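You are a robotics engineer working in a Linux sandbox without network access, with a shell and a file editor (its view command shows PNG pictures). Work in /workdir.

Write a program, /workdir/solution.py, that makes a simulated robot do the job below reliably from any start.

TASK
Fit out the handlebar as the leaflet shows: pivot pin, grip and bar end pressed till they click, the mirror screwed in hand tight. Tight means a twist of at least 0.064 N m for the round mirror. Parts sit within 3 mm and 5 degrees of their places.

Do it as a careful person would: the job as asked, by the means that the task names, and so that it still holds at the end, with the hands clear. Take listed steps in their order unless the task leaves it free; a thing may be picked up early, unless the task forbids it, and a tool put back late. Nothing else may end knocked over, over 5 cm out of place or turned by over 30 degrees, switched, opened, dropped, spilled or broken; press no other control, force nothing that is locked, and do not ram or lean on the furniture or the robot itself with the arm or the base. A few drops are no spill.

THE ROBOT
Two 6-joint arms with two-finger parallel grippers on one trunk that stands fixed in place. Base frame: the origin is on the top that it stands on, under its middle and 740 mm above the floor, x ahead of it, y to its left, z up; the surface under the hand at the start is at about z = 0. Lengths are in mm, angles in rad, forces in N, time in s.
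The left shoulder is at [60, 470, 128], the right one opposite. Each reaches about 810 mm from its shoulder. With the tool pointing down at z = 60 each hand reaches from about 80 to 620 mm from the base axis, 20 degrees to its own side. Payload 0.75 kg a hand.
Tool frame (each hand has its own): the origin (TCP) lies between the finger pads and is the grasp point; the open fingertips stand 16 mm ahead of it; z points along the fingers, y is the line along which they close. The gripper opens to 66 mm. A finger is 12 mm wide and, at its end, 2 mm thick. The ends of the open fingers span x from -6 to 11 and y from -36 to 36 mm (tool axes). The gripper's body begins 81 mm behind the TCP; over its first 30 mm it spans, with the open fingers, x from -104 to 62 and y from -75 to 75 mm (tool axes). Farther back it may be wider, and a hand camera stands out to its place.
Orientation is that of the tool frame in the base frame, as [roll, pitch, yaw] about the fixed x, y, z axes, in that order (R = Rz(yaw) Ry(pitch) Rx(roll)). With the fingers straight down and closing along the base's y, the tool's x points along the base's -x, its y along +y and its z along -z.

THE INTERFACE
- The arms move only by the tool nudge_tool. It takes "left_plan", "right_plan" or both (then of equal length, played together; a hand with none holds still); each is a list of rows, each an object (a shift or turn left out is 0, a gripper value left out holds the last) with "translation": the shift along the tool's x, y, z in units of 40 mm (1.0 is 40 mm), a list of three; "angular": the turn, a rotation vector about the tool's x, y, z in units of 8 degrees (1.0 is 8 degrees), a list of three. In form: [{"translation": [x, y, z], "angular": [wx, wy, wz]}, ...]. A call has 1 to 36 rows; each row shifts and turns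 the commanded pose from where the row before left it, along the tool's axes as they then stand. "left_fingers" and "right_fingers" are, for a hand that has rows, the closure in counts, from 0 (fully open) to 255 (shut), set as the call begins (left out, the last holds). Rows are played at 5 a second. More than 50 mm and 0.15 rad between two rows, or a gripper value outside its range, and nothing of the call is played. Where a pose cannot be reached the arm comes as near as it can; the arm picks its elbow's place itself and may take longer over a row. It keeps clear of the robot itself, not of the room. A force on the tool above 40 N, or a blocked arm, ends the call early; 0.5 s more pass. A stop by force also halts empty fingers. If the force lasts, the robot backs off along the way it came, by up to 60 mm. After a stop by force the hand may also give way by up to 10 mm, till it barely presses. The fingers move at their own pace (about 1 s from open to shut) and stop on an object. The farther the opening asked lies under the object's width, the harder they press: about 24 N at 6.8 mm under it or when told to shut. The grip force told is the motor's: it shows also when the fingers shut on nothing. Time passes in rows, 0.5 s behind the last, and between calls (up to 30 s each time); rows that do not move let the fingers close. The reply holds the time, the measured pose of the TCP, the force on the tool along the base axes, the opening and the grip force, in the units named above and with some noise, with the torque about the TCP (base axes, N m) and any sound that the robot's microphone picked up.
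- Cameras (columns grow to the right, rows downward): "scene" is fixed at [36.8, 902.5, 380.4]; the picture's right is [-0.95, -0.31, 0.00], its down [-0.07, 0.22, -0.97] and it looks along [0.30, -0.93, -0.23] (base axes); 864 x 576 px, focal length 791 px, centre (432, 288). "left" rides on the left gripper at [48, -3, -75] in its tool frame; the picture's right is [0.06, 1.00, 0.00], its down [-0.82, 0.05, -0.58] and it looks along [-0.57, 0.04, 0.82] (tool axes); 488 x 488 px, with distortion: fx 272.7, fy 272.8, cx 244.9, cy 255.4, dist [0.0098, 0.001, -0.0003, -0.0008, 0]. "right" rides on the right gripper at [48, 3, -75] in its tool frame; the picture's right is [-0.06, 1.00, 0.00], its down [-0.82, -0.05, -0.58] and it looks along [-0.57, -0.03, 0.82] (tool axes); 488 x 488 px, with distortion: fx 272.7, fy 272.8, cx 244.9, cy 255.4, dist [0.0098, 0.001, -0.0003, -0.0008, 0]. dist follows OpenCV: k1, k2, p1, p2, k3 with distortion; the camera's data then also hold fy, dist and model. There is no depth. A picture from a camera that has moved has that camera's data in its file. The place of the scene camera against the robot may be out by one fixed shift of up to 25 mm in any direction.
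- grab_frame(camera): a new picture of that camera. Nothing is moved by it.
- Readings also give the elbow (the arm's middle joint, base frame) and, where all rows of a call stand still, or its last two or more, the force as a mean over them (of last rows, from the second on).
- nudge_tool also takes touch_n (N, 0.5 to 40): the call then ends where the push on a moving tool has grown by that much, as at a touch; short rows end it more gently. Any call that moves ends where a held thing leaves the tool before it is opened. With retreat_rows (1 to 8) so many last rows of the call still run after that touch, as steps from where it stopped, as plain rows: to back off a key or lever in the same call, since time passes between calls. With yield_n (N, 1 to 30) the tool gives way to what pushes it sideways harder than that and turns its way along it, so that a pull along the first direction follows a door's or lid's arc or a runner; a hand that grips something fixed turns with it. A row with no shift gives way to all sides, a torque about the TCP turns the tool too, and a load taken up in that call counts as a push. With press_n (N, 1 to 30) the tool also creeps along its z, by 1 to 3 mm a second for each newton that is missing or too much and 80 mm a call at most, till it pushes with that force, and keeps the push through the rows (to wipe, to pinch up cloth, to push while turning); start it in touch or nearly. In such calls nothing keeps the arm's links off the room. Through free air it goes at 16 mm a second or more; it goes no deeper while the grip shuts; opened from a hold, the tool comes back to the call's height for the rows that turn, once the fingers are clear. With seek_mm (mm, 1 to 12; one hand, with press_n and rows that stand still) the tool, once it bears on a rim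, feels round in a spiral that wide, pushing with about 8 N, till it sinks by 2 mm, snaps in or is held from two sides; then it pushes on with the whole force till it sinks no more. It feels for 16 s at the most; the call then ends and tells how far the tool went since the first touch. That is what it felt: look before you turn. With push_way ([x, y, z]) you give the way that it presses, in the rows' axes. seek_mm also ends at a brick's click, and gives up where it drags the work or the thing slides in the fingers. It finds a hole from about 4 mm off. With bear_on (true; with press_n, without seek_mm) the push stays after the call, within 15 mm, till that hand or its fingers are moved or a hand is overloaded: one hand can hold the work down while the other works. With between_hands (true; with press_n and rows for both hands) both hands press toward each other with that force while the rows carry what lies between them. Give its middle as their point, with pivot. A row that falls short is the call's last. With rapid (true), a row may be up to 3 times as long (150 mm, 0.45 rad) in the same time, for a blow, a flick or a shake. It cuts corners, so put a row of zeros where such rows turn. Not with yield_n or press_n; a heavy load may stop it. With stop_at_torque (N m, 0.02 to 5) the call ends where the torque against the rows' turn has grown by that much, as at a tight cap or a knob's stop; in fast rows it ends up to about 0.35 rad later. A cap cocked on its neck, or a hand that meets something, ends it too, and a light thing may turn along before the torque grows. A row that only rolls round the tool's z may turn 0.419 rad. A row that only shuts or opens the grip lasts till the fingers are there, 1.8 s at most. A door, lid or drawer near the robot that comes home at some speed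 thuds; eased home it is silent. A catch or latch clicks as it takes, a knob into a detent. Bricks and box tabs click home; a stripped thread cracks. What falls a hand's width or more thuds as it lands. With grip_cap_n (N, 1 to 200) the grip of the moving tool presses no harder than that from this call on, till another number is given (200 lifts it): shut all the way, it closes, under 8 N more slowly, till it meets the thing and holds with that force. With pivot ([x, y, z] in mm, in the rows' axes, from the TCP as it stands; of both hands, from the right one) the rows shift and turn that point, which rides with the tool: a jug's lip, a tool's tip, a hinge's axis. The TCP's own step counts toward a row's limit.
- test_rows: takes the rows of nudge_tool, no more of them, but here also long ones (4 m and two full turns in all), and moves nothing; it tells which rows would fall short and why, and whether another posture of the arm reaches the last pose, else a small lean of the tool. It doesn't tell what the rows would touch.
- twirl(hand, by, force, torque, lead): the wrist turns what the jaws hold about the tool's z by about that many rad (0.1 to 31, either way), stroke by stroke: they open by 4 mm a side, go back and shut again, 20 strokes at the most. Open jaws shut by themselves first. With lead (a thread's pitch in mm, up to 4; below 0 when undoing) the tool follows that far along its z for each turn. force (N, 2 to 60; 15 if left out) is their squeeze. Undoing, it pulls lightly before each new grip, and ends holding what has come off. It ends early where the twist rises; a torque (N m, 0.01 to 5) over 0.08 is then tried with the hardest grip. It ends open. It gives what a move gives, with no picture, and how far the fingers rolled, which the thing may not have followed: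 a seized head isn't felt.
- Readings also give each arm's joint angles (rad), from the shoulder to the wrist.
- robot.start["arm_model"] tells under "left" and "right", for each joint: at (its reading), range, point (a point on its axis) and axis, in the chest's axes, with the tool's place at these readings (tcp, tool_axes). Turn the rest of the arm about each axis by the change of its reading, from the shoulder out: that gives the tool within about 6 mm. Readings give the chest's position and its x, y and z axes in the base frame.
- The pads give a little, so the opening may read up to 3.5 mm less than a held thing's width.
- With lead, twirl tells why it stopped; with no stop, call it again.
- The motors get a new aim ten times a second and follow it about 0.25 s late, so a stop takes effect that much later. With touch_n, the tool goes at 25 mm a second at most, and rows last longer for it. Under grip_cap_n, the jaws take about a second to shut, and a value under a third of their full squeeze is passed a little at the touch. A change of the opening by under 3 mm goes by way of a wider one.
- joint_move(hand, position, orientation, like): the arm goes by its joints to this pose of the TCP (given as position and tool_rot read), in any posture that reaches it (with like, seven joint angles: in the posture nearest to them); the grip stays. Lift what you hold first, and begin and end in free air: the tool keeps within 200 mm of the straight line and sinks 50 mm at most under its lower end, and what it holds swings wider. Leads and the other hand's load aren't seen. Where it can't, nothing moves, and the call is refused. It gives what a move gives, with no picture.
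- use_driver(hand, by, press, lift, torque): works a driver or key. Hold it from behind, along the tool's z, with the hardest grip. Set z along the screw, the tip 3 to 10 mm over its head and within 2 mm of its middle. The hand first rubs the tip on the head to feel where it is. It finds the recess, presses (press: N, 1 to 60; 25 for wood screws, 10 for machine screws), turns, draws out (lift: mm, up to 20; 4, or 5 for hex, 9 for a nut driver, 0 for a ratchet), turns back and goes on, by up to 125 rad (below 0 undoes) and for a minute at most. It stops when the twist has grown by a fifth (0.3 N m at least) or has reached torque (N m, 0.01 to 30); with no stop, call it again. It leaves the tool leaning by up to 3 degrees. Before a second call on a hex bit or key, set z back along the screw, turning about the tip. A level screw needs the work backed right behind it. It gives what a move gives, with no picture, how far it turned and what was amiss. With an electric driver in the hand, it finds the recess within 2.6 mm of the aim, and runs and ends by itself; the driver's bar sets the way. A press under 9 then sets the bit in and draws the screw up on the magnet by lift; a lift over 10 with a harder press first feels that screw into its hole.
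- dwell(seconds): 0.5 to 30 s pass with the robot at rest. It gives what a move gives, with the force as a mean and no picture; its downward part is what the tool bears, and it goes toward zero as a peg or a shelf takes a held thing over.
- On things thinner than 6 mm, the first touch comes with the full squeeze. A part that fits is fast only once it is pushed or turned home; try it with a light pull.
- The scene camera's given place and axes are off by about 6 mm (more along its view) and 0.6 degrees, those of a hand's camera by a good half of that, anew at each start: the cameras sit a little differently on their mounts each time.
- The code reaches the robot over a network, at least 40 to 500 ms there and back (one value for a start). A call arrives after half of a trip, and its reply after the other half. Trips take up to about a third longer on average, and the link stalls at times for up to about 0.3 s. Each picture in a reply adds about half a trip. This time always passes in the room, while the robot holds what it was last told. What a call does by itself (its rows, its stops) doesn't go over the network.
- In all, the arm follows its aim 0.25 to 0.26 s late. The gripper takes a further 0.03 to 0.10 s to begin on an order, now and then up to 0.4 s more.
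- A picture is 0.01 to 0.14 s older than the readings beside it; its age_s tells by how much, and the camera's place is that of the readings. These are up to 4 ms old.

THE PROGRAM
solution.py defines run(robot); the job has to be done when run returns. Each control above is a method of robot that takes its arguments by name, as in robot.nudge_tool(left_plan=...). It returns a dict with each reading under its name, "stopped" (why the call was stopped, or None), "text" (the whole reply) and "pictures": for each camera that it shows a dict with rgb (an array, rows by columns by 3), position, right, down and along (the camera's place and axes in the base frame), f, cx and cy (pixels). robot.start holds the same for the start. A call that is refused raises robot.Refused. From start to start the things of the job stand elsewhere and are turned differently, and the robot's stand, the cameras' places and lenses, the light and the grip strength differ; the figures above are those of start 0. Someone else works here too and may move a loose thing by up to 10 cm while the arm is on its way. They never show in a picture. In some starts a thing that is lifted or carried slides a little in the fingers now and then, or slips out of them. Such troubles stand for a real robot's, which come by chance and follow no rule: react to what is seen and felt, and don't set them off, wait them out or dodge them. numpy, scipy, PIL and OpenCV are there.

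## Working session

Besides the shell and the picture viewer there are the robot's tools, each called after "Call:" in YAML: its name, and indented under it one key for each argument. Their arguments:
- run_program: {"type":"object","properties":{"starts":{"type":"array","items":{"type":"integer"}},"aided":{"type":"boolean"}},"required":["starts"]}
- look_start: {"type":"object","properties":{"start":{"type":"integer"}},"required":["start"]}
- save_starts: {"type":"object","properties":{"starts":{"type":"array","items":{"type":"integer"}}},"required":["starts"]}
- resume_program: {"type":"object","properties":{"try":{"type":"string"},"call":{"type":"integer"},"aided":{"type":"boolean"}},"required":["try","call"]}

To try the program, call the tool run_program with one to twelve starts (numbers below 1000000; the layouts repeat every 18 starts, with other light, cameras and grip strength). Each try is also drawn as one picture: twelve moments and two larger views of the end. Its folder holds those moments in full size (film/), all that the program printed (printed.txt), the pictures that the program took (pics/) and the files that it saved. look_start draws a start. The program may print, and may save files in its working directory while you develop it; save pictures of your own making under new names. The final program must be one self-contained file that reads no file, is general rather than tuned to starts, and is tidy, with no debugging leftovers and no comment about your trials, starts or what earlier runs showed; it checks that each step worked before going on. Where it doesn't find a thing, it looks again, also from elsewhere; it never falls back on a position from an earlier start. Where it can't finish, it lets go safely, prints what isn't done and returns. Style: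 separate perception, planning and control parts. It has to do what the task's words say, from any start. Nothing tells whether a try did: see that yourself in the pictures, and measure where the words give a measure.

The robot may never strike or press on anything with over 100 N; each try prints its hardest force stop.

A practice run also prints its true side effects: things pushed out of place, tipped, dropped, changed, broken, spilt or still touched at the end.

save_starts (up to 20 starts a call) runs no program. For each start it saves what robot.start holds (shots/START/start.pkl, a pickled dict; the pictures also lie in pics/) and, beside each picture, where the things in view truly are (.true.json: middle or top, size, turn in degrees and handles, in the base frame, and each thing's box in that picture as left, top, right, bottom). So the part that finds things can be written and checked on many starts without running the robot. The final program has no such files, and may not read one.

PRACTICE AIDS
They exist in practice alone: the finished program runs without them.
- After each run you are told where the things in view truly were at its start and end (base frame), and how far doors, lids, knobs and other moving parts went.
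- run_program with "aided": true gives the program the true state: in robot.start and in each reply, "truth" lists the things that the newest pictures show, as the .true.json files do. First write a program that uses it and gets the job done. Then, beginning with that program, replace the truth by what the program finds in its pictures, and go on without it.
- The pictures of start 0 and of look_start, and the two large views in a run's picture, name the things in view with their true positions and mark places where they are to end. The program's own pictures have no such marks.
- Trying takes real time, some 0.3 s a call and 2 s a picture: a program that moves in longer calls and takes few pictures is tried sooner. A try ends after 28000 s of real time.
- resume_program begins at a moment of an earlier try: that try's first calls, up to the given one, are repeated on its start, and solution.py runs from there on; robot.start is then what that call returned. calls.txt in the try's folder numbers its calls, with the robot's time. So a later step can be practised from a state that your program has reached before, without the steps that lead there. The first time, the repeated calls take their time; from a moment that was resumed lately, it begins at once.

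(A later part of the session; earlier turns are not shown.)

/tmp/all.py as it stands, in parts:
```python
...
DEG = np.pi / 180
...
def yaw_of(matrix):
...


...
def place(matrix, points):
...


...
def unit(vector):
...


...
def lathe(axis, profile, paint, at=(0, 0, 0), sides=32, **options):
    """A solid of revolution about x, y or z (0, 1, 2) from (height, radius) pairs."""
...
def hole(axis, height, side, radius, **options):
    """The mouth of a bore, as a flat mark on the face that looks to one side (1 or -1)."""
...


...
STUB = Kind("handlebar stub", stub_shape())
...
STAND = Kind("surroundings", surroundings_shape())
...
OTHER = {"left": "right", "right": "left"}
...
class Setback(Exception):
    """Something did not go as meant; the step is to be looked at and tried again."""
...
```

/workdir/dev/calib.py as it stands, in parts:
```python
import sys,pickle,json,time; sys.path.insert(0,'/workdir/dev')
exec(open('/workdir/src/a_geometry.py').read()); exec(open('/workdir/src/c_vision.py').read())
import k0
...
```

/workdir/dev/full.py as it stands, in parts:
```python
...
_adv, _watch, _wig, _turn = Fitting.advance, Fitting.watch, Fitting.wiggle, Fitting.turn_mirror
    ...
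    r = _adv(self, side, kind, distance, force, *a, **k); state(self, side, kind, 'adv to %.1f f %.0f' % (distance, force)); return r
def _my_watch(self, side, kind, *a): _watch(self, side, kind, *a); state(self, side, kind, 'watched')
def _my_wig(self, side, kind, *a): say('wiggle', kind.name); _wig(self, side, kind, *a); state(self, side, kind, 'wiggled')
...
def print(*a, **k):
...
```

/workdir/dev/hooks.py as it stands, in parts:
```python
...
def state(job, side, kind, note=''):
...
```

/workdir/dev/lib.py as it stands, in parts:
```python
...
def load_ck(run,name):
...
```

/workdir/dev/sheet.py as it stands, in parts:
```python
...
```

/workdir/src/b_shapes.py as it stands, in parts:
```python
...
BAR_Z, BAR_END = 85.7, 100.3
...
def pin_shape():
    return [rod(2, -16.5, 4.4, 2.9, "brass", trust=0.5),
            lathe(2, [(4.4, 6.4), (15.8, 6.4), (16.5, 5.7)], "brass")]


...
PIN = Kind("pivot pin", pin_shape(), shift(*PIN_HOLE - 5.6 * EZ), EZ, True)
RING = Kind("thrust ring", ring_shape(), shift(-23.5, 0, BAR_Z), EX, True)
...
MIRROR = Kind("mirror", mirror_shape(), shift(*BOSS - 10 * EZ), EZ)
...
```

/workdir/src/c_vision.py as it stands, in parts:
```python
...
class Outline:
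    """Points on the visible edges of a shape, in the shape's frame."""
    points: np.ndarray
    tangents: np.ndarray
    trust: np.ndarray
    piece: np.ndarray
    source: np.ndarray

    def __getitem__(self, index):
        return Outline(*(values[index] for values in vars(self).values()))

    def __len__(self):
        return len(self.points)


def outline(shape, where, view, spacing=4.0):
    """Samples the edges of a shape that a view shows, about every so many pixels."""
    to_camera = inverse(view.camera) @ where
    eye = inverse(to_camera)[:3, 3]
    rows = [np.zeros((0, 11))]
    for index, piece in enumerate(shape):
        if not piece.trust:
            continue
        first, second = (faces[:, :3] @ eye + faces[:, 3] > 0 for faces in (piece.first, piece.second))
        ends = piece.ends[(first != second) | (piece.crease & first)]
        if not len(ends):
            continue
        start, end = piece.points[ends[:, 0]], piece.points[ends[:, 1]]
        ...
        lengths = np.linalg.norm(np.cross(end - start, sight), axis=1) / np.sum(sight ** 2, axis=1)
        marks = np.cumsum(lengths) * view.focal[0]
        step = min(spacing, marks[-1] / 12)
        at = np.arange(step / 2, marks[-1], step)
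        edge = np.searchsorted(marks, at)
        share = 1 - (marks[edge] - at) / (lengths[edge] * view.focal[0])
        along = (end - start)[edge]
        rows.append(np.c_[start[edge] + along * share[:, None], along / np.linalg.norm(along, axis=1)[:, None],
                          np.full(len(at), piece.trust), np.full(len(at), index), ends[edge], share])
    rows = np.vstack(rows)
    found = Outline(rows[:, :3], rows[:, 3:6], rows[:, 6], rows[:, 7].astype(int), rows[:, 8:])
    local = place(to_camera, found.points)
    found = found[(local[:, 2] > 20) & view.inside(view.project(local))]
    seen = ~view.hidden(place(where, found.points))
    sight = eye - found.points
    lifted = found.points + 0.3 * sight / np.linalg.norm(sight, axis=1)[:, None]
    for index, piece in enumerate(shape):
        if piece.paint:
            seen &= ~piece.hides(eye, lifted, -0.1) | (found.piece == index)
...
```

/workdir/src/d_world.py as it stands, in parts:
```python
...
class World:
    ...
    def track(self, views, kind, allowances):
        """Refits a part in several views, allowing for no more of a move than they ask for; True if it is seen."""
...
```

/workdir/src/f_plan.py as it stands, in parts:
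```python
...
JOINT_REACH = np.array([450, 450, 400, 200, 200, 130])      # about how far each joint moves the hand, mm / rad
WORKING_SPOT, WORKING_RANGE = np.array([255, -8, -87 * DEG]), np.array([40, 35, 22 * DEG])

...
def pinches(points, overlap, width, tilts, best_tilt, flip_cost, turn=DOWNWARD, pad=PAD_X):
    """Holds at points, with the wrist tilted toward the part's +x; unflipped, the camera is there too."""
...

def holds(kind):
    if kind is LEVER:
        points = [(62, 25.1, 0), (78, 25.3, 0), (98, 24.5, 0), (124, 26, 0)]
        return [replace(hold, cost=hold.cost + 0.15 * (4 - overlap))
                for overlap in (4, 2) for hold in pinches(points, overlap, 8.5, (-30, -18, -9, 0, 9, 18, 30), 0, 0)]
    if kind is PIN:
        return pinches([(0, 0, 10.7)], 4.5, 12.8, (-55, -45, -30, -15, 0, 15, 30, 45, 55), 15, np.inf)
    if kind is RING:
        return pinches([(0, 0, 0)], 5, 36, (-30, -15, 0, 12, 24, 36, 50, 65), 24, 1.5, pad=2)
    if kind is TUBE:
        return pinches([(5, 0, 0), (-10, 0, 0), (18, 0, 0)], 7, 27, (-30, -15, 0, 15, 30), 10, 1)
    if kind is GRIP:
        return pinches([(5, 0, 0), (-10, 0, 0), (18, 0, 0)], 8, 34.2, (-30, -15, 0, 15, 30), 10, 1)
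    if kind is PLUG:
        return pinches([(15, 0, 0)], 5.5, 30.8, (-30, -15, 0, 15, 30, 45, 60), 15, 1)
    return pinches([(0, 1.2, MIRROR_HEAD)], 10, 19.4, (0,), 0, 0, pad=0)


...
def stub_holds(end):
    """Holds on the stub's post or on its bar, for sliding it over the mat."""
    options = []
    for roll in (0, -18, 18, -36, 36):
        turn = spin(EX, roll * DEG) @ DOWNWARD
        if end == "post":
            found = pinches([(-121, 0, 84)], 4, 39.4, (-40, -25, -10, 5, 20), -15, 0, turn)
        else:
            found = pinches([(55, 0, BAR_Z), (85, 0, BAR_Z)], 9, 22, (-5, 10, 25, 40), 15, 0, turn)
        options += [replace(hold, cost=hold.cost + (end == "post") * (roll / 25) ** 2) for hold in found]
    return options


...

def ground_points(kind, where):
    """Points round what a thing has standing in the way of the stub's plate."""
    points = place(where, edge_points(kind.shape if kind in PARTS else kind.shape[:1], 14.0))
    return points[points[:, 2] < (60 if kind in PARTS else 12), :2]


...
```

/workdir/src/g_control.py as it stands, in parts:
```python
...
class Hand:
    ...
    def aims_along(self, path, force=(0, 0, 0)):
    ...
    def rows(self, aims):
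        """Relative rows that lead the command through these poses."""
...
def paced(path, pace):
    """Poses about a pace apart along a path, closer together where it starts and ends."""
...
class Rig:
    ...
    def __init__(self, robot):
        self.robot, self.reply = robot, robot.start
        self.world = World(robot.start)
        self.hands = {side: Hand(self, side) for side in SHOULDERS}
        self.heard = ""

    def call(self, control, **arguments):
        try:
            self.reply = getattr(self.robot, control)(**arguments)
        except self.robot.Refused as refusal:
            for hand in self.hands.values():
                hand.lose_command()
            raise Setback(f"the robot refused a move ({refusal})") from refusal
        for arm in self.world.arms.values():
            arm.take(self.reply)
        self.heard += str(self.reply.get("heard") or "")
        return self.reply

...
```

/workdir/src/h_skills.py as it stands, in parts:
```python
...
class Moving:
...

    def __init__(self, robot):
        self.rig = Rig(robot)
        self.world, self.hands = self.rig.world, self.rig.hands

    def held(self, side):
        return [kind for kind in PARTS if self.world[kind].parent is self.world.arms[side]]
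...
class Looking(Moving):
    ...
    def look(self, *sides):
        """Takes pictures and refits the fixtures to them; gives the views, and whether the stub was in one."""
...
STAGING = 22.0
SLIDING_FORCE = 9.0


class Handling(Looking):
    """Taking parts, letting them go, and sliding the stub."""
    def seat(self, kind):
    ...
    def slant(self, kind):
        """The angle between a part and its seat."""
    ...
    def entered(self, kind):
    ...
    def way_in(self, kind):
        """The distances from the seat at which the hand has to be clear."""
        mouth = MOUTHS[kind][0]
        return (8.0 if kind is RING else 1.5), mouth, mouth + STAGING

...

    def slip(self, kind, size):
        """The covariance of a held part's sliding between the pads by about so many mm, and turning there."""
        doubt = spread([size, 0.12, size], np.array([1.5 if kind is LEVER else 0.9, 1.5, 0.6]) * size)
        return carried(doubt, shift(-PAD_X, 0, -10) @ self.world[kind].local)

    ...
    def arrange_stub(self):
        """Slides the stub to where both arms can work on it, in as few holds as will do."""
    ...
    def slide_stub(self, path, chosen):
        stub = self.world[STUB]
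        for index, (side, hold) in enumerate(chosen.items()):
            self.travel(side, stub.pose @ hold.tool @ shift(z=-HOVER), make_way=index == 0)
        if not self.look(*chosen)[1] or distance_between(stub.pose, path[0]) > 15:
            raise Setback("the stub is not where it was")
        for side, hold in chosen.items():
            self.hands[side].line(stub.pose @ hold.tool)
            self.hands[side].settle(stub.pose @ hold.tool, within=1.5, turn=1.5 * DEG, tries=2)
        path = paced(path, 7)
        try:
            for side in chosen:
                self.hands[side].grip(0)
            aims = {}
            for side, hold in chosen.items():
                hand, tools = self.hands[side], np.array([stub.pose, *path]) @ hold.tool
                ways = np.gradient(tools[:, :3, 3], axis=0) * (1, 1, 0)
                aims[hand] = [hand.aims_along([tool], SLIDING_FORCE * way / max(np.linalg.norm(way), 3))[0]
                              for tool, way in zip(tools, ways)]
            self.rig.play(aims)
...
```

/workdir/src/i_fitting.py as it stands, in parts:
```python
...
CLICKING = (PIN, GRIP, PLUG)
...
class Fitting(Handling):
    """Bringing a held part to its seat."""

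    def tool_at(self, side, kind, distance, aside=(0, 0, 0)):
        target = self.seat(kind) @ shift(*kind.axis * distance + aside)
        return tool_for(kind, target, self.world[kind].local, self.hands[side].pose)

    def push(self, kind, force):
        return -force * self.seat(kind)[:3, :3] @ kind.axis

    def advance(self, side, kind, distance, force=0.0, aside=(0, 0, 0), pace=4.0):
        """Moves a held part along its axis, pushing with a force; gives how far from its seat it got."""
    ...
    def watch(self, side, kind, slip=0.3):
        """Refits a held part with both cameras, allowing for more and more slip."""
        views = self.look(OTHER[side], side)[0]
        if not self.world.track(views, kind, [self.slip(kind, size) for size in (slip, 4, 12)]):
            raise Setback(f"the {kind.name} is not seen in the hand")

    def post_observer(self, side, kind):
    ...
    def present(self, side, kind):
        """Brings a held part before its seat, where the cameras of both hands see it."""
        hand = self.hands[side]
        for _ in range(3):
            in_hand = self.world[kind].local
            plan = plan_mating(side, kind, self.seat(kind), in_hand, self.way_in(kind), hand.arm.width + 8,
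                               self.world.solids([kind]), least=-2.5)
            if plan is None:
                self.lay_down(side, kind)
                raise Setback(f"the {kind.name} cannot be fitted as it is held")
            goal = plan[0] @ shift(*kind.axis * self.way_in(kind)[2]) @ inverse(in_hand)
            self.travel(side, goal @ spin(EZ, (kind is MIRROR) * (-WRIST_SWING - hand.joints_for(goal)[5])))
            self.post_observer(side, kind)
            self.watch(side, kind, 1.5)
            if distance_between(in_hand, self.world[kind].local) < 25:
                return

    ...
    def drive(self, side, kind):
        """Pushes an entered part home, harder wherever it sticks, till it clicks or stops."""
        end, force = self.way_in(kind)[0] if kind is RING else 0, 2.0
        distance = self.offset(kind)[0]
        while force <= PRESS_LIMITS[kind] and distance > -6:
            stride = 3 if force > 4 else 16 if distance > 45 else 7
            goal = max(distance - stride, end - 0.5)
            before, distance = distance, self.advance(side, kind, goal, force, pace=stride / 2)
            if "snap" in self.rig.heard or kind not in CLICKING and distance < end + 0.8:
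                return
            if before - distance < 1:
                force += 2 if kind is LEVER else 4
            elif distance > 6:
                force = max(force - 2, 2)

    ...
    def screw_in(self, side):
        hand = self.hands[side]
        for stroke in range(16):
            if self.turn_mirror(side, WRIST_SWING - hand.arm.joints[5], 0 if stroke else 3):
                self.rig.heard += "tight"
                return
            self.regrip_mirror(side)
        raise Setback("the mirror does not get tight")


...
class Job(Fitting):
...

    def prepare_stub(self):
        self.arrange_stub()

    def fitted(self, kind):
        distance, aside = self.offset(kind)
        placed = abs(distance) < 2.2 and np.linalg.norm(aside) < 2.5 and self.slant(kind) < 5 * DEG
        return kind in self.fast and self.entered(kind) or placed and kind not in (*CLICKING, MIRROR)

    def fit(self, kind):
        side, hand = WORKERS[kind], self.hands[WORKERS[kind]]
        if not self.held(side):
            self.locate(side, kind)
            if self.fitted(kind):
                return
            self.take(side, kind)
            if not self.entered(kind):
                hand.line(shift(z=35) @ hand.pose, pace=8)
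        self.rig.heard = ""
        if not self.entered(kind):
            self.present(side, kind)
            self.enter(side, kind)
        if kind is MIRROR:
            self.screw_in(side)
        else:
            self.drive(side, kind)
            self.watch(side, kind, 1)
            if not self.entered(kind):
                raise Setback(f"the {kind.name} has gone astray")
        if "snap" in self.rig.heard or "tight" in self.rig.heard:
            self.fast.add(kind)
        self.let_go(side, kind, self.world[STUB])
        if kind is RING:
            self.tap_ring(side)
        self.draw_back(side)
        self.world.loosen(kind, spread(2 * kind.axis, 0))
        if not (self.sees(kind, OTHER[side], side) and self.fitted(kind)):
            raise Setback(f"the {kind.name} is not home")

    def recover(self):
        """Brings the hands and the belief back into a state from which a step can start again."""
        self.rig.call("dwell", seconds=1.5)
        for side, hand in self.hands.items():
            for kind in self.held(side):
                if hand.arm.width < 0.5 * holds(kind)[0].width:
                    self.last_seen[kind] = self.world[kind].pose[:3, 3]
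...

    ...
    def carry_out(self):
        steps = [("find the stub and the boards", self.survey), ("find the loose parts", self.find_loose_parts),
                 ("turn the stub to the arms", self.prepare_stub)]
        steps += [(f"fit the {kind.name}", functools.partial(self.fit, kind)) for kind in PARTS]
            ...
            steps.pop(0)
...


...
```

View /tmp/s.png

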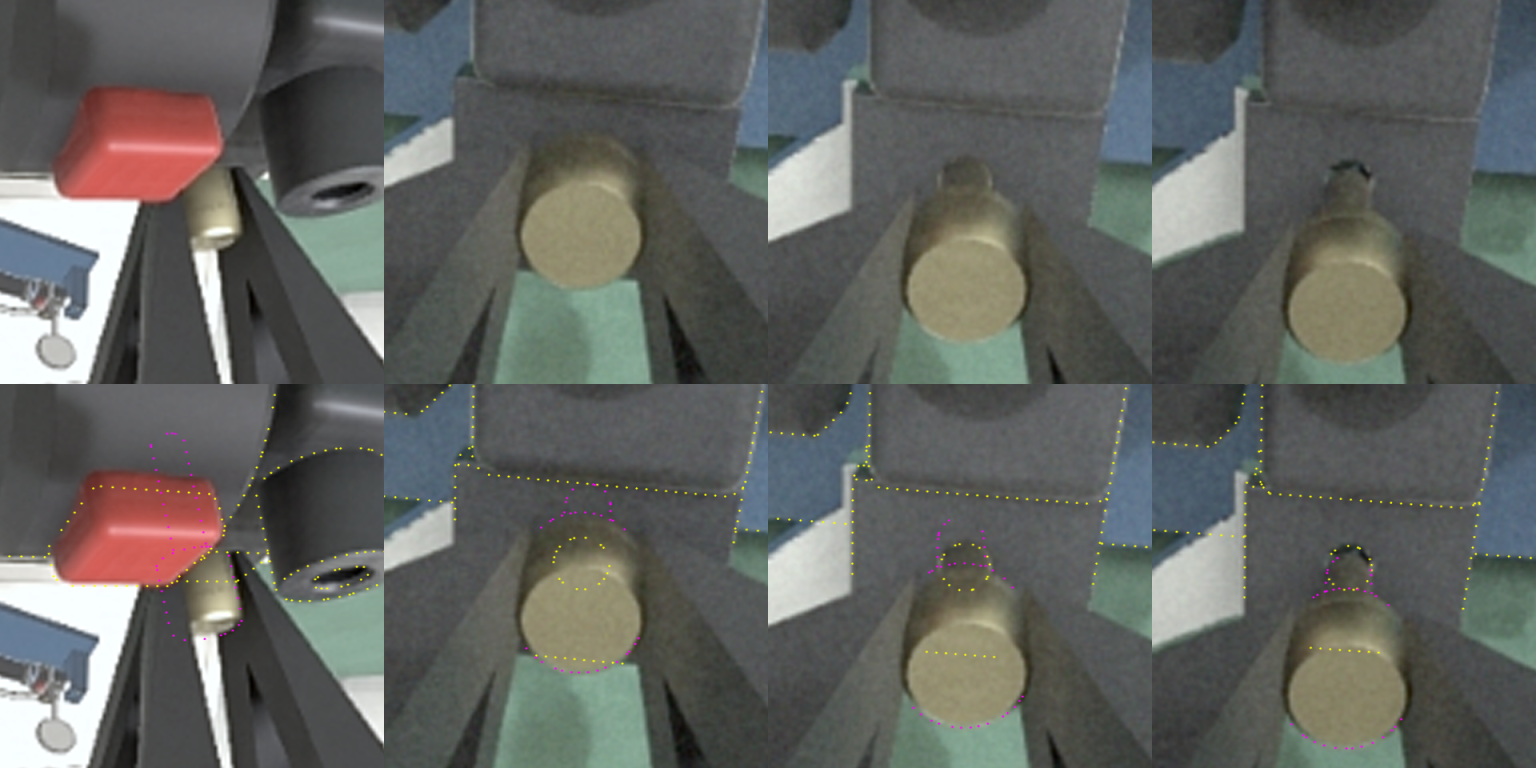

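```bash
cd /workdir; cat dev/lib.py | head -70; cat dev/dry.py | head -80; grep -n "slide_stub" -A14 runs/023_start7/log.txt | cut -c1-200 | head -20;  grep -n "held thing" -B6 -A3 runs/023_start3/log.txt | cut -c1-200 | head -14
```

```text
import sys,pickle,json,time,glob; sys.path.insert(0,'/workdir/dev')
for _f in sorted(glob.glob('/workdir/src/*.py')): exec(compile(open(_f).read(),_f,'exec'))
from sheet import sheet
from scipy.optimize import least_squares
cv2.setNumThreads(1)
np.set_printoptions(suppress=True,linewidth=200,precision=2)
class NS:
    def __init__(s,P): s.__dict__.update(P)
def draw(view,items,scale=2,crop=None,gamma=.75):
    im=(255*(np.clip(view.rgb[...,::-1],0,255)/255)**gamma).astype('uint8')
    im=cv2.resize(im,None,fx=scale,fy=scale,interpolation=cv2.INTER_CUBIC); allp=[]
    for k,(shape,where) in enumerate(items):
        e=outline(shape,where,view,3.0); px=view.pixels(place(where,e.points)); allp.append(px)
        for u in (px+.5)*scale-.5: cv2.circle(im,tuple(np.round(u*16).astype(int)),12,[(0,255,255),(255,0,255),(0,255,0),(0,128,255),(255,255,0)][k%5],-1,cv2.LINE_AA,4)
    if crop:
        px=np.vstack(allp); c=(px.min(0)+px.max(0))/2 if len(px) else np.array([244,244])
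        if not np.isscalar(crop): c=view.pixels(np.array(crop[1],float)); crop=crop[0]
        a=np.clip(c-crop/2,0,view.size-crop).astype(int)*scale; im=im[a[1]:a[1]+crop*scale,a[0]:a[0]+crop*scale]
    return im
def load_start(s): return pickle.load(open(f'/workdir/shots/{s}/start.pkl','rb'))
def truth(s):
    T={}
    for f in glob.glob(f'/workdir/shots/{s}/pics/*.true.json'): T.update({t['name']:t for t in json.load(open(f))['things']})
    return T
def labels(view,items):
    """per-pixel name of the nearest piece's (kind,paint)"""
    ys,xs=np.mgrid[0:488,0:488]; rays=view.rays(np.c_[xs.ravel(),ys.ravel()]); eye=view.camera[:3,3]
    best=np.full(len(rays),1e9); lab=np.zeros(len(rays),int); names=[None]
    for name,shape,where in items:
        back=inverse(where); e=place(back,eye); R=rays@back[:3,:3].T; Rn=R/np.linalg.norm(R,axis=1)[:,None]
        for pc in shape:
            c=pc.centre-e; near=np.flatnonzero(np.linalg.norm(c)**2-np.maximum(Rn@c,0)**2<pc.radius**2)
            st=pc.planes[:,:3]@e+pc.planes[:,3]; sl=R[near]@pc.planes[:,:3].T; cut=-st/np.where(abs(sl)<1e-9,1e-9,sl)
            en=np.where(sl<0,cut,0).max(1,initial=0); lv=np.where(sl>=0,cut,1e9).min(1,initial=1e9); hit=(en<lv)&(en<best[near])
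            names.append((name,pc.paint)); best[near[hit]]=en[hit]; lab[near[hit]]=len(names)-1
    return lab.reshape(488,488),names
TN={'handlebar stub':STUB,'lever board':LEVER_BOARD,'grip board':GRIP_BOARD}
def put_truth(w,T):
    for n,k in TN.items():
        if n in T: w.put(k,flat_pose(*T[n]['centre'][:2],T[n]['yaw']*DEG),flat_spread(3,1))
    for k,(b,p) in HOLDERS.items():
        if w[b].known: w.put(k,w[b].pose@p,spread(1,.7),w[b])
    if 'pivot pin' in T: w.put(PIN,shift(*T['pivot pin']['centre']),spread([3,3,.7],.2))
    if 'brake lever' in T:
        t=T['brake lever']; w.put(LEVER,flat_pose(*t['centre'][:2],t['yaw']*DEG,t['centre'][2])@shift(-73,-14,0),spread([3,3,2],[2+t['tilt']*.7,1.5+t['tilt']*.3,1.5]))
    if 'handlebar leaflet' in T:
        t=T['handlebar leaflet']; w.put(LEAFLET,flat_pose(*t['centre'][:2],(t['yaw']+90)*DEG)@shift(-96.5),flat_spread(3,1))
def load_ck(run,name):
    class U(pickle.Unpickler):
        def persistent_load(s,p):
            if p[0]=='kind': return next(k for k in globals().values() if isinstance(k,Kind) and k.name==p[1])
            return None if p[0]=='robot' else globals()[p[1]]
    return U(open('/workdir/runs/%s/ck_%s.pkl'%(run,name),'rb')).load()[1]
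KINDS={k.name:k for k in list(globals().values()) if isinstance(k,Kind)}
def load_view(run,tag,start_n=0):
    """a logged view (ov/TAG.pkl) with its picture from pics/"""
    d=pickle.load(open(f'/workdir/runs/{run}/ov/{tag}.pkl','rb')); pic=dict(d['picture'])
    import PIL.Image
    f=d.get('file')
    if f is None:
        c=[g for g in sorted(glob.glob(f'/workdir/runs/{run}/pics/*_{d["side"]}.json')) if np.allclose(json.load(open(g))['position'],pic['position'],atol=.06)]
        f=c[0][:-5]+'.png'
    pic['rgb']=np.array(PIL.Image.open(f).convert('RGB'))
    a=d['arms'][d['side']]; v=View(pic,a[0]@d['mount'],balance=d['balance'])
    v.covers=[(gripper_shape(round(a[1])),a[0])]; v.bodies=d['bodies']; v.arms=d['arms']; v.side=d['side']
    return v
def survey_views(s,run='021'):
    st,data,T=pickle.load(open(glob.glob(f'/workdir/runs/{run}*_start{s}/survey.pkl')[0],'rb'))
    w=World(st); steps=[(st,{k:st['pictures'][k] for k in SHOULDERS})]+data
    return w,steps,T
"""planning-only dry run: ideal arms, perfect knowledge. dry.py [-v] starts..."""
import sys; exec(open('/workdir/dev/lib.py').read())
V='-v' in sys.argv; EXTRA={2:(267,144,17),3:(193,236,17),9:(420,180,17),12:(400,130,17),17:(200,200,17)}
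class FakeRobot:
    class Refused(Exception): pass
    def __init__(s,st): s.start=st
def set_arm(arm,tool,width=None):
    arm.reading=tool; arm.joints=solve_joints(arm.side,tool); arm._model=arm.model(tool)
    if width is not None: arm.width=width
STAT={}
def play(self,aims,**o):
    for h,p in aims.items():
        set_arm(h.arm,p[-1]); h.command=p[-1]; STAT['rows']=STAT.get('rows',0)+len(p)
        room=joint_room(solve_joints(h.side,np.array(p))).min()
        if room<-.13: print('    LIMIT',h.side,round(room,2))
Rig.play=play; Rig.call=lambda s,*a,**k:None; Rig.pictures=lambda s,*sides:{}
Hand.aim=lambda s,j,force=0:posture(s.side,j).tool; Hand.fix_command=lambda s:None
Hand.settle=lambda s,goal,*a,**k:set_arm(s.arm,goal)
Arm.find_mount=lambda s,p:None
W=[20]
def grip(s,width,cap=0): s.arm.width=min(width,66) if width else W[0]-1
Hand.grip=grip
Looking.look=lambda s,*a,**k:({},True); Looking.sees=lambda s,*a,**k:True
Fitting.watch=lambda s,*a,**k:None
_hover=Handling.hover
def hover(s,side,kind):
    hold,goal=_hover(s,side,kind); W[0]=hold.width; T=hold.tool
    OUT.append('%s[%s x%.0f lean %.0f cost %.1f open %.0f'%(kind.name.split()[-1],side[0],T[0,3],np.degrees(np.arccos(min(1,-goal[2,2]))),hold.cost,hold.opening)); return hold,goal
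Handling.hover=hover
_post=Fitting.post_observer
def post(s,side,kind):
    _post(s,side,kind); e=place(inverse(s.seat(kind)),s.eye(OTHER[side]))-kind.axis*MOUTHS[kind][0]-MOUTHS[kind][1]
    OUT[-1]+=' fit lean %.0f obs %.0f el %.0f az %.0f]'%(np.degrees(np.arccos(min(1,-s.hands[side].pose[2,2]))),np.linalg.norm(e),np.degrees(np.arcsin(e[2]/np.linalg.norm(e))),np.degrees(np.arctan2(e[1],e[0])))
Fitting.post_observer=post
_drive=Fitting.drive
def drive(s,side,kind):
    s.advance(side,kind,8 if kind is RING else 0); s.rig.heard+='snap'*(kind in CLICKING); return True
Fitting.drive=drive
_turn=Fitting.turn_mirror; N=[0]
def turn(s,side,*a,**k): _turn(s,side,*a,**k); N[0]+=1; return N[0]>2
Fitting.turn_mirror=turn
_slide=Handling.slide_stub
def slide(s,path,chosen):
    _slide(s,path,chosen); OUT.append('slide->%s'%(s.stub_spot()/(1,1,DEG)).round())
Handling.slide_stub=slide
Job.survey=lambda s:[set_arm(s.world.arms[k],overhead(k,*SURVEY[1])) for k in SHOULDERS]
TRIES=1
def make(s):
    st=load_start(s); job=Job(FakeRobot(st)); T=truth(s); put_truth(job.world,T); w=job.world
    if not w[PIN].known: w.put(PIN,shift(*EXTRA[s]),spread(1,1))
    if not w[LEAFLET].known: w.put(LEAFLET,flat_pose(620-96,0,0),spread(1,1))
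    t=T['brake lever']
    if t['tilt']>2:
        def hang(p):
            L=flat_pose(*t['centre'][:2],t['yaw']*DEG,t['centre'][2])@spin((np.cos(p),np.sin(p),0),t['tilt']*DEG)@shift(-73,-14,0)
            pts=place(L,part_points(LEVER)); return L,gaps_to(w.solids([LEVER]),pts,np.zeros(len(pts))).min()
        w.put(LEVER,max((hang(p) for p in np.arange(72)*5*DEG),key=lambda a:a[1])[0],spread(1,1))
    return job
if __name__=='__main__':
  for s in [int(a) for a in sys.argv[1:] if a[0]!='-'] or range(18):
    OUT=[]; N[0]=0; STAT.clear(); t0=time.time(); job=make(s); print('START',s,end=' '); job.carry_out()
    print('    ',('\n     ' if V else ' ').join(OUT if V else OUT[:-5]),'%ds'%(time.time()-t0),STAT,flush=True)
66:[30 110s] > slide_stub
67-[31 117s]    call nudge_tool L [218.0, 46.0, 139.3] [2.0, -4.4, 0.9] 66.0 R [257.0, -184.9, 264.7] [-0.7, -0.1, 0.3] 66.0 t 69.1
68-[32 127s]    call nudge_tool L [217.6, 46.6, 139.4] [0.5, -3.3, 0.0] 66.0 R [375.3, 3.6, 208.9] [-5.7, -6.9, -2.3] 66.0 t 77.5
69-[33 130s]    call nudge_tool L [217.5, 46.7, 139.4] [1.6, -2.5, 0.8] 66.0 R [392.1, 52.8, 136.8] [4.5, 5.2, -0.1] 66.0 t 80.2
70-[34 131s]    call dwell L [217.4, 46.7, 139.5] [0.8, -2.4, -0.9] 66.0 R [392.0, 52.7, 136.8] [4.4, 4.3, 1.3] 66.0 t 81.4
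71-[36 136s]   see 036_l handlebar stub OK sup 0.74 n 627 like 0.79  moved [ 0.4  0.2 -0.1] [-0.  -0.3  0.2]
72-[36 136s]   see 036_r handlebar stub OK sup 0.84 n 523 like 0.69 S moved [ 6.  -4.5 -2.4] [ 1.   0.2 -0.7]
73-[37 139s]    call nudge_tool L [224.8, 47.4, 92.2] [1.8, -5.3, 1.2] 66.0 R [391.9, 52.7, 136.8] [3.2, 3.4, 0.7] 66.0 t 85.3
74-[38 141s]    call nudge_tool L [224.9, 48.7, 93.6] [-0.7, 0.1, -1.5] 66.0 R [391.9, 52.7, 136.9] [2.2, 2.6, 0.7] 66.0 t 86.6
75-[38 141s]   settle left True 1 from [ 1.4 -1.3  2.3] [-0.2  0.1  0.1] to [ 0.8 -0.   1. ] [-0.7  0.   0.1] trim [ 0.  -1.   0.   0.8 -1.  -0.7]
76-[39 144s]    call nudge_tool L [225.0, 48.4, 94.0] [0.3, 0.2, -0.8] 66.0 R [397.8, 73.4, 101.7] [2.9, 3.4, 0.4] 66.0 t 88.9
77-[39 144s]   settle right True 0 from [-0.3 -1.2 -1.3] [ 0.1 -0.2  0. ] to [-0.3 -1.2 -1.3] [ 0.1 -0.2  0. ] trim [0. 0. 0. 0. 0. 0.]
78-[40 146s]    call nudge_tool L [225.3, 48.6, 94.1] [0.1, 1.2, -0.1] 39.8 R [399.0, 73.6, 100.5] [4.5, 5.0, 0.6] 66.0 t 90.8
79-[41 149s]    call nudge_tool L [225.3, 48.6, 94.1] [0.1, -0.4, 0.4] 39.8 R [399.0, 73.3, 100.2] [2.2, 4.4, -0.5] 21.9 t 92.4
80-[42 166s]    call nudge_tool L [205.1, 111.7, 96.5] [-12.7, -12.9, -1.4] 41.2 R [312.5, -38.2, 91.3] [16.2, 17.6, -1.7] 21.6 t 100.7
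86-[43 152s]    call nudge_tool L [405.8, 22.1, 89.9] [-4.1, 5.1, -1.9] 66.1 R [243.8, -55.3, 131.0] [-0.1, 0.6, -0.6] 66.1 t 88.3
87-[43 152s]   settle left True 1 from [ 0.1 -1.5  1.5] [ 0.5 -0.1 -0.1] to [ 0.4 -1.1  0.6] [ 0.4 -0.1  0. ] trim [ 0.   0.  -0.9  0.   0.   0. ]
88-[44 154s]    call nudge_tool L [406.2, 21.7, 90.6] [-4.1, 4.1, -2.3] 66.1 R [245.7, -40.0, 86.3] [-1.6, -3.5, -1.2] 66.1 t 90.4
89-[44 154s]   settle right True 0 from [ 1.2 -0.2  0.9] [0.1 0.3 0.1] to [ 1.2 -0.2  0.9] [0.1 0.3 0.1] trim [0. 0. 0. 0. 0. 0.]
90-[45 157s]    call nudge_tool L [406.3, 20.5, 91.5] [-1.0, -2.0, -0.3] 46.7 R [246.0, -39.8, 86.9] [-1.9, -2.3, -2.1] 66.1 t 92.1
91-[46 159s]    call nudge_tool L [406.3, 20.5, 91.5] [-0.5, -1.8, -0.4] 46.7 R [246.1, -39.5, 87.2] [-1.5, -1.1, 0.2] 22.0 t 93.5
92:[47 175s] REPLY nudge_tool ['stopped in row 36 (right hand): the held thing left the tool; the commanded pose is now the measured one']
93-[47 175s]    call nudge_tool L [295.0, 101.5, 101.6] [-7.2, 5.7, 4.8] 49.4 R [261.0, -80.5, 88.0] [1.2, 1.1, 0.5] 0.0 t 101.7
94-[48 177s]    call nudge_tool L [294.9, 101.4, 101.5] [-8.9, 8.1, -4.3] 49.0 R [261.5, -79.6, 90.2] [2.0, 4.5, -2.1] 0.0 t 102.5
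95-[49 179s]    call nudge_tool L [301.2, 100.9, 104.1] [-0.6, 1.0, -2.5] 66.1 R [261.6, -79.6, 90.5] [3.2, 4.6, -1.6] 0.0 t 103.5
96-[50 181s]    call nudge_tool L [301.4, 100.7, 104.7] [-0.5, -0.7, -2.2] 66.1 R [273.0, -84.0, 94.9] [9.3, 0.5, 0.0] 65.0 t 105.1
97-[51 184s]    call nudge_tool L [294.9, 109.9, 153.6] [0.1, 0.7, -2.1] 66.1 R [272.6, -83.6, 95.0] [8.8, 0.1, 0.5] 65.0 t 107.1
98-[52 188s]    call nudge_tool L [295.0, 109.9, 153.9] [-0.3, -0.8, -0.9] 66.1 R [285.9, -93.3, 148.7] [0.6, 1.8, 0.0] 65.7 t 109.3
99:[52 188s] PRINT turn the stub to the arms: a move ended early (stopped in row 36 (right hand): the held thing left the tool; the commanded pose is now the measured one)
```

```bash
cd /workdir; cat > /tmp/sl.py <<'E'
exec(open('/workdir/dev/lib.py').read())
import matplotlib; matplotlib.use('Agg'); import matplotlib.pyplot as plt
fig,ax=plt.subplots(1,3,figsize=(18,8))
for a,s in zip(ax,(1,3,7)):
    job=load_ck('023_start%d'%s,'2'); w=job.world; got=[]
    def sl(self,path,chosen): got.append((path,chosen)); raise Setback('x')
    Handling.slide_stub=sl
    try: job.arrange_stub()
    except Setback: pass
    path,chosen=got[0]
    def poly(shape,where,c,lw=1):
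        for p in shape:
            q=place(where,p.points)[:,:2]; h=q[ConvexHull(q).vertices]; a.fill(-h[:,1],h[:,0],fill=False,ec=c,lw=lw)
    for k,b in w.bodies.items():
        if b.known and k is not STAND: poly(k.shape,b.pose,'k')
    for p in path[::3]: poly(STUB.shape[:1],p,'g',.5)
    for side,h in chosen.items():
        t=np.array(path)@h.tool; a.plot(-t[:,1,3],t[:,0,3],'.-',c='r' if side=='right' else 'b'); print(s,side,h.tool[:3].round(2),h.cost)
    a.set_aspect(1); a.set_xlim(-400,400); a.set_ylim(0,650)
    print(np.array([[*p[:2,3],yaw_of(p)/DEG] for p in path[::3]]).round())
plt.tight_layout(); plt.savefig('/tmp/s.png',dpi=80)
E
OMP_NUM_THREADS=1 python /tmp/sl.py
```

```text
Traceback (most recent call last):
  File "/tmp/sl.py", line 2, in <module>
    import matplotlib; matplotlib.use('Agg'); import matplotlib.pyplot as plt
    ^^^^^^^^^^^^^^^^^
ModuleNotFoundError: No module named 'matplotlib'
```

View /tmp/s.png

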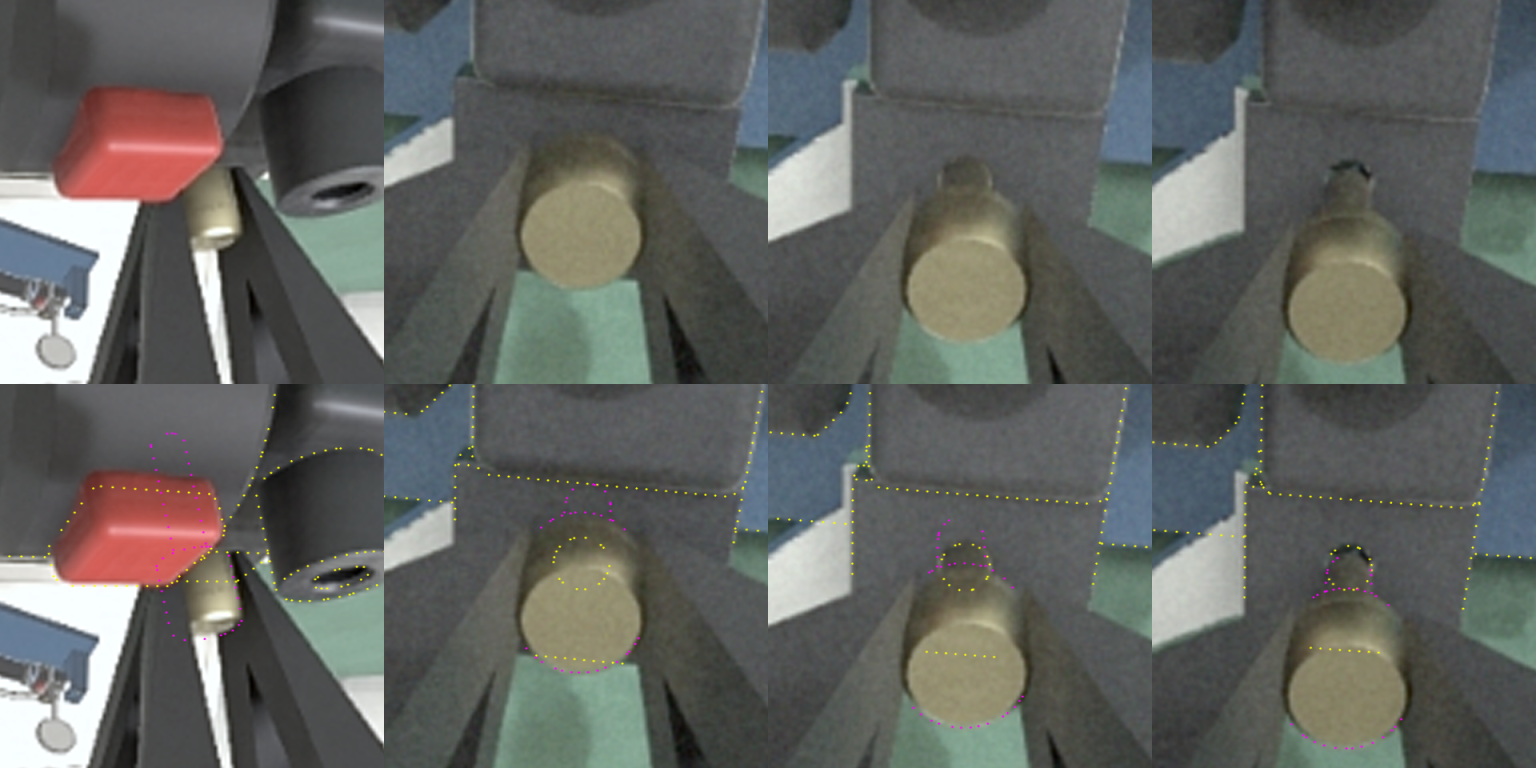

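```bash
cd /workdir; cat >> dev/lib.py <<'E'
class Plan2D:
    """top view: robot at the bottom, its left to the left"""
    def __init__(s,k=.8): s.k=k; s.im=np.full((int(700*k),int(900*k),3),255,'uint8')
    def px(s,q): q=np.array(q)[...,:2]; return np.round(np.stack([450-q[...,1],680-q[...,0]],-1)*s.k).astype('int32')
    def shape(s,shape,where,c=(0,0,0)):
        for p in shape:
            q=place(where,p.points)[:,:2]; cv2.polylines(s.im,[s.px(q[ConvexHull(q).vertices])],True,c,1,cv2.LINE_AA)
    def line(s,q,c): cv2.polylines(s.im,[s.px(q)],False,c,2,cv2.LINE_AA); cv2.circle(s.im,tuple(s.px(q[0])),4,c,-1)
    def world(s,w):
        for k,b in w.bodies.items():
            if b.known and k is not STAND: s.shape(k.shape,b.pose)
E
cat > /tmp/sl.py <<'E'
exec(open('/workdir/dev/lib.py').read())
ims=[]
for s in (1,3,7):
    job=load_ck('023_start%d'%s,'2'); w=job.world; got=[]
    def sl(self,path,chosen): got.append((path,chosen)); raise Setback('x')
    Handling.slide_stub=sl
    try: job.arrange_stub()
    except Setback: pass
    path,chosen=got[0]; P=Plan2D(.7); P.world(w)
    for p in path[::3]: P.shape(STUB.shape[:1],p,(0,180,0))
    for side,h in chosen.items():
        t=np.array(path)@h.tool; P.line(t[:,:3,3],(0,0,255) if side=='right' else (255,0,0)); print(s,side,h.tool[:3].round(2).tolist(),h.cost)
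    print(np.array([[*p[:2,3],yaw_of(p)/DEG] for p in path[::3]]).round().tolist()); ims.append(P.im)
cv2.imwrite('/tmp/s.png',np.hstack(ims))
E
OMP_NUM_THREADS=1 python /tmp/sl.py
```

```text
1 right [[1.0, 0.03, -0.08, -123.49], [0.0, -0.95, -0.31, 3.71], [-0.09, 0.31, -0.95, 95.67]] 0.7684
1 left [[0.98, 0.0, -0.17, 52.77], [0.0, -1.0, 0.0, -0.0], [-0.17, -0.0, -0.98, 93.2]] 0.015625
[[276.0, -22.0, 125.0], [274.0, -22.0, 143.0], [272.0, -21.0, 161.0], [270.0, -20.0, 179.0], [266.0, -18.0, -162.0]]
3 left [[-0.98, -0.05, 0.17, -119.53], [0.0, 0.95, 0.31, -3.71], [-0.17, 0.3, -0.94, 95.85]] 0.534025
3 right [[0.98, 0.05, -0.17, 52.71], [0.0, -0.95, -0.31, 2.16], [-0.17, 0.3, -0.94, 92.86]] 0.015625
[[302.0, -19.0, -163.0], [300.0, -18.0, -159.0], [297.0, -16.0, -154.0], [293.0, -17.0, -145.0], [288.0, -22.0, -125.0], [282.0, -26.0, -105.0], [275.0, -25.0, -95.0], [266.0, -21.0, -90.0], [257.0, -17.0, -85.0]]
7 left [[-0.98, 0.0, 0.17, -119.64], [0.0, 1.0, 0.0, 0.0], [-0.17, 0.0, -0.98, 96.43]] 0.015625
7 right [[1.0, 0.05, 0.07, 51.02], [0.0, -0.81, 0.59, -4.11], [0.09, -0.59, -0.81, 91.04]] 0.25
[[344.0, 75.0, 12.0], [335.0, 69.0, 3.0], [327.0, 64.0, -5.0], [316.0, 56.0, -17.0], [302.0, 41.0, -32.0], [288.0, 26.0, -48.0], [276.0, 14.0, -61.0], [265.0, 4.0, -73.0], [254.0, -6.0, -85.0]]
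```

View /tmp/s.png

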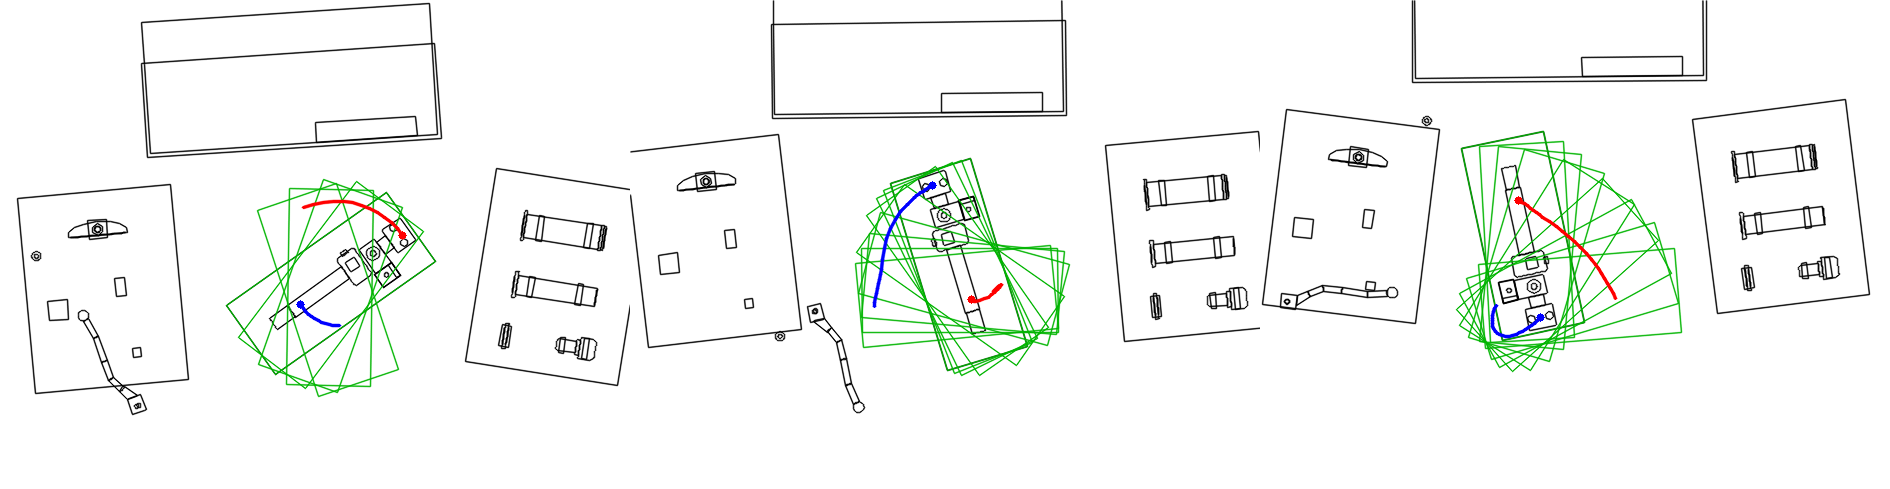

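```bash
cd /workdir; python - <<'E'
import re
def sub(f,a,b,n=1):
    s=open(f).read(); assert s.count(a)>=1,(f,a); open(f,'w').write(s.replace(a,b) if n==0 else s.replace(a,b,n))
sub('src/b_shapes.py','''            lathe(2, [(4.4, 6.4), (15.8, 6.4), (16.5, 5.7)], "brass")]''','''            lathe(2, [(4.4, 6.4), (15.8, 6.4), (16.5, 5.7)], "brass"), hole(2, 16.5, 1, 5.7)]''')
sub('src/f_plan.py','pinches([(0, 0, 10.7)], 4.5, 12.8,','pinches([(0, 0, 12.2)], 3.2, 12.8,')
sub('src/f_plan.py','found = pinches([(55, 0, BAR_Z), (85, 0, BAR_Z)], 9, 22, (-5, 10, 25, 40), 15, 0, turn)','found = pinches([(55, 0, BAR_Z), (75, 0, BAR_Z)], 18, 22, (-5, 10, 25, 40), 15, 0, turn)')
sub('src/f_plan.py','options += [replace(hold, cost=hold.cost + (end == "post") * (roll / 25) ** 2) for hold in found]','options += [replace(hold, cost=hold.cost + (roll / (22 if end == "post" else 60)) ** 2) for hold in found]')
sub('src/f_plan.py','''def ground_points(kind, where):''','''def sliding_forces(step, places):
    """The forces, in the stub's axes, with which hands at two places along it slide it by a step."""
    x, y, turn = np.array([step[0], step[1], step[5] * FRICTION_RADIUS])
    along, across, twist = STUB_FRICTION * unit((x, y, turn))
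    shares = np.linalg.solve([(1, 1), places], (across, twist * FRICTION_RADIUS))
    return [np.array([along / 2, share, STUB_LIFT]) for share in shares]


def ground_points(kind, where):''')
sub('src/f_plan.py','x, y, turn = np.array([step[0], step[1], step[5] * FRICTION_RADIUS])\n    along, across, twist = STUB_FRICTION * unit((x, y, turn))','along, across, twist = STUB_FRICTION * unit((step[0], step[1], step[5] * FRICTION_RADIUS))')
sub('src/f_plan.py','''WORKING_SPOT, WORKING''','''STUB_FRICTION, STUB_LIFT, FRICTION_RADIUS = 17.0, 3.0, 100.0    # N, N for each hand, mm
WORKING_SPOT, WORKING''')
sub('src/h_skills.py','SLIDING_FORCE = 9.0\n','')
sub('src/h_skills.py','''        path = paced(path, 7)
''','''        path = np.array([stub.pose, *paced(path, 5)])
        places = [hold.tool[0, 3] for hold in chosen.values()]
        forces = np.array([sliding_forces(step, places) for step in map(step_between, path, path[1:])])
''')
sub('src/h_skills.py','''            for side, hold in chosen.items():
                hand, tools = self.hands[side], np.array([stub.pose, *path]) @ hold.tool
                ways = np.gradient(tools[:, :3, 3], axis=0) * (1, 1, 0)
                aims[hand] = [hand.aims_along([tool], SLIDING_FORCE * way / max(np.linalg.norm(way), 3))[0]
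                              for tool, way in zip(tools, ways)]
''','''            for index, (side, hold) in enumerate(chosen.items()):
                hand = self.hands[side]
                aims[hand] = [hand.aims_along([where @ hold.tool], where[:3, :3] @ force)[0]
                              for where, force in zip(path[1:], forces[:, index])]
''')
sub('src/h_skills.py','return (8.0 if kind is RING else 1.5), mouth, mouth + STAGING','return {RING: 8.0, PIN: 0.0}.get(kind, 1.5), mouth, mouth + STAGING')
f='src/i_fitting.py'
sub(f,'''        """Refits a held part with both cameras, allowing for more and more slip."""
        views = self.look(OTHER[side], side)[0]
        if not self.world.track(views, kind, [self.slip(kind, size) for size in (slip, 4, 12)]):
            raise Setback(f"the {kind.name} is not seen in the hand")
''','''        """Refits a held part with both cameras, allowing for more and more slip; True if it is seen."""
        views = self.look(OTHER[side], side)[0]
        if self.lost(side, kind):
            raise Setback(f"the {kind.name} has slipped out")
        return self.world.track(views, kind, [self.slip(kind, size) for size in (slip, 4, 12)])
''')
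sub(f,'''            self.watch(side, kind, 1.5)
''','''            if not self.watch(side, kind, 1.5):
                raise Setback(f"the {kind.name} is not seen in the hand")
''')
sub(f,'''                self.rig.heard += "tight"
                return
''','''                self.tight = True
                return
''')
sub(f,'''    """Bringing a held part to its seat."""
''','''    """Bringing a held part to its seat."""
    tight = False       # whether the mirror has been felt to be tight
''')
sub(f,'''    def __init__(self, robot):
        super().__init__(robot)
        self.fast = set()       # the parts that have clicked or are tight

''','')
sub(f,'''    def prepare_stub(self):
        self.arrange_stub()

''','')
sub(f,'self.prepare_stub','self.arrange_stub')
sub(f,'''        placed = abs(distance) < 2.2 and np.linalg.norm(aside) < 2.5 and self.slant(kind) < 5 * DEG
        return kind in self.fast and self.entered(kind) or placed and kind not in (*CLICKING, MIRROR)
''','''        if kind in (*CLICKING, MIRROR):
            return self.entered(kind) and distance < 4.5 and (self.tight if kind is MIRROR else self.rig.clicked)
        return abs(distance) < 2.2 and np.linalg.norm(aside) < 2.5 and self.slant(kind) < 5 * DEG
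''')
sub(f,'''        self.rig.heard = ""
        if not self.entered(kind):
''','''        if not self.entered(kind):
            self.rig.clicked = self.tight = False
''')
sub(f,'''        if "snap" in self.rig.heard or "tight" in self.rig.heard:
            self.fast.add(kind)
''','')
sub(f,'''if "snap" in self.rig.heard or kind not in CLICKING and distance < end + 0.8:''','''if self.rig.clicked if kind in CLICKING else distance < end + 0.8:''')
sub(f,'''                if hand.arm.width < 0.5 * holds(kind)[0].width:''','''                if self.lost(side, kind):''')
sub('src/h_skills.py','''    def slip(self, kind, size):''','''    def lost(self, side, kind):
        return self.hands[side].arm.width < 0.5 * min(hold.width for hold in holds(kind))

    def slip(self, kind, size):''')
sub('src/g_control.py','self.heard = ""','self.clicked = False')
sub('src/g_control.py','self.heard += str(self.reply.get("heard") or "")','self.clicked |= "snap" in str(self.reply.get("heard"))')
sub('src/c_vision.py','''    piece: np.ndarray
    source: np.ndarray
''','''    piece: np.ndarray
''')
sub('src/c_vision.py','rows = [np.zeros((0, 11))]','rows = [np.zeros((0, 8))]')
sub('src/c_vision.py','np.full(len(at), index), ends[edge], share])','np.full(len(at), index)])')
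sub('src/c_vision.py','rows[:, 7].astype(int), rows[:, 8:])','rows[:, 7].astype(int))')
sub('dev/dry.py',"s.rig.heard+='snap'*(kind in CLICKING)","s.rig.clicked=True")
sub('dev/dry.py',"Fitting.watch=lambda s,*a,**k:None","Fitting.watch=lambda s,*a,**k:True")
sub('dev/full.py',"def _my_watch(self, side, kind, *a): _watch(self, side, kind, *a); state(self, side, kind, 'watched')","def _my_watch(self, side, kind, *a): r = _watch(self, side, kind, *a); state(self, side, kind, 'watched %s' % r); return r")
E
cat dev/dryall.sh; ./dev/dryall.sh 2>&1 | cut -c1-260
```

```text
export OMP_NUM_THREADS=1; cd /workdir
python dev/dry.py $1 0 1 2 3 4 5 6 7 8 > /tmp/a.txt 2>&1 &
python dev/dry.py $1 9 10 11 12 13 14 15 16 17 > /tmp/b.txt 2>&1; wait; cat /tmp/a.txt /tmp/b.txt | cut -c1-260
bash: line 259: ./dev/dryall.sh: Permission denied
```

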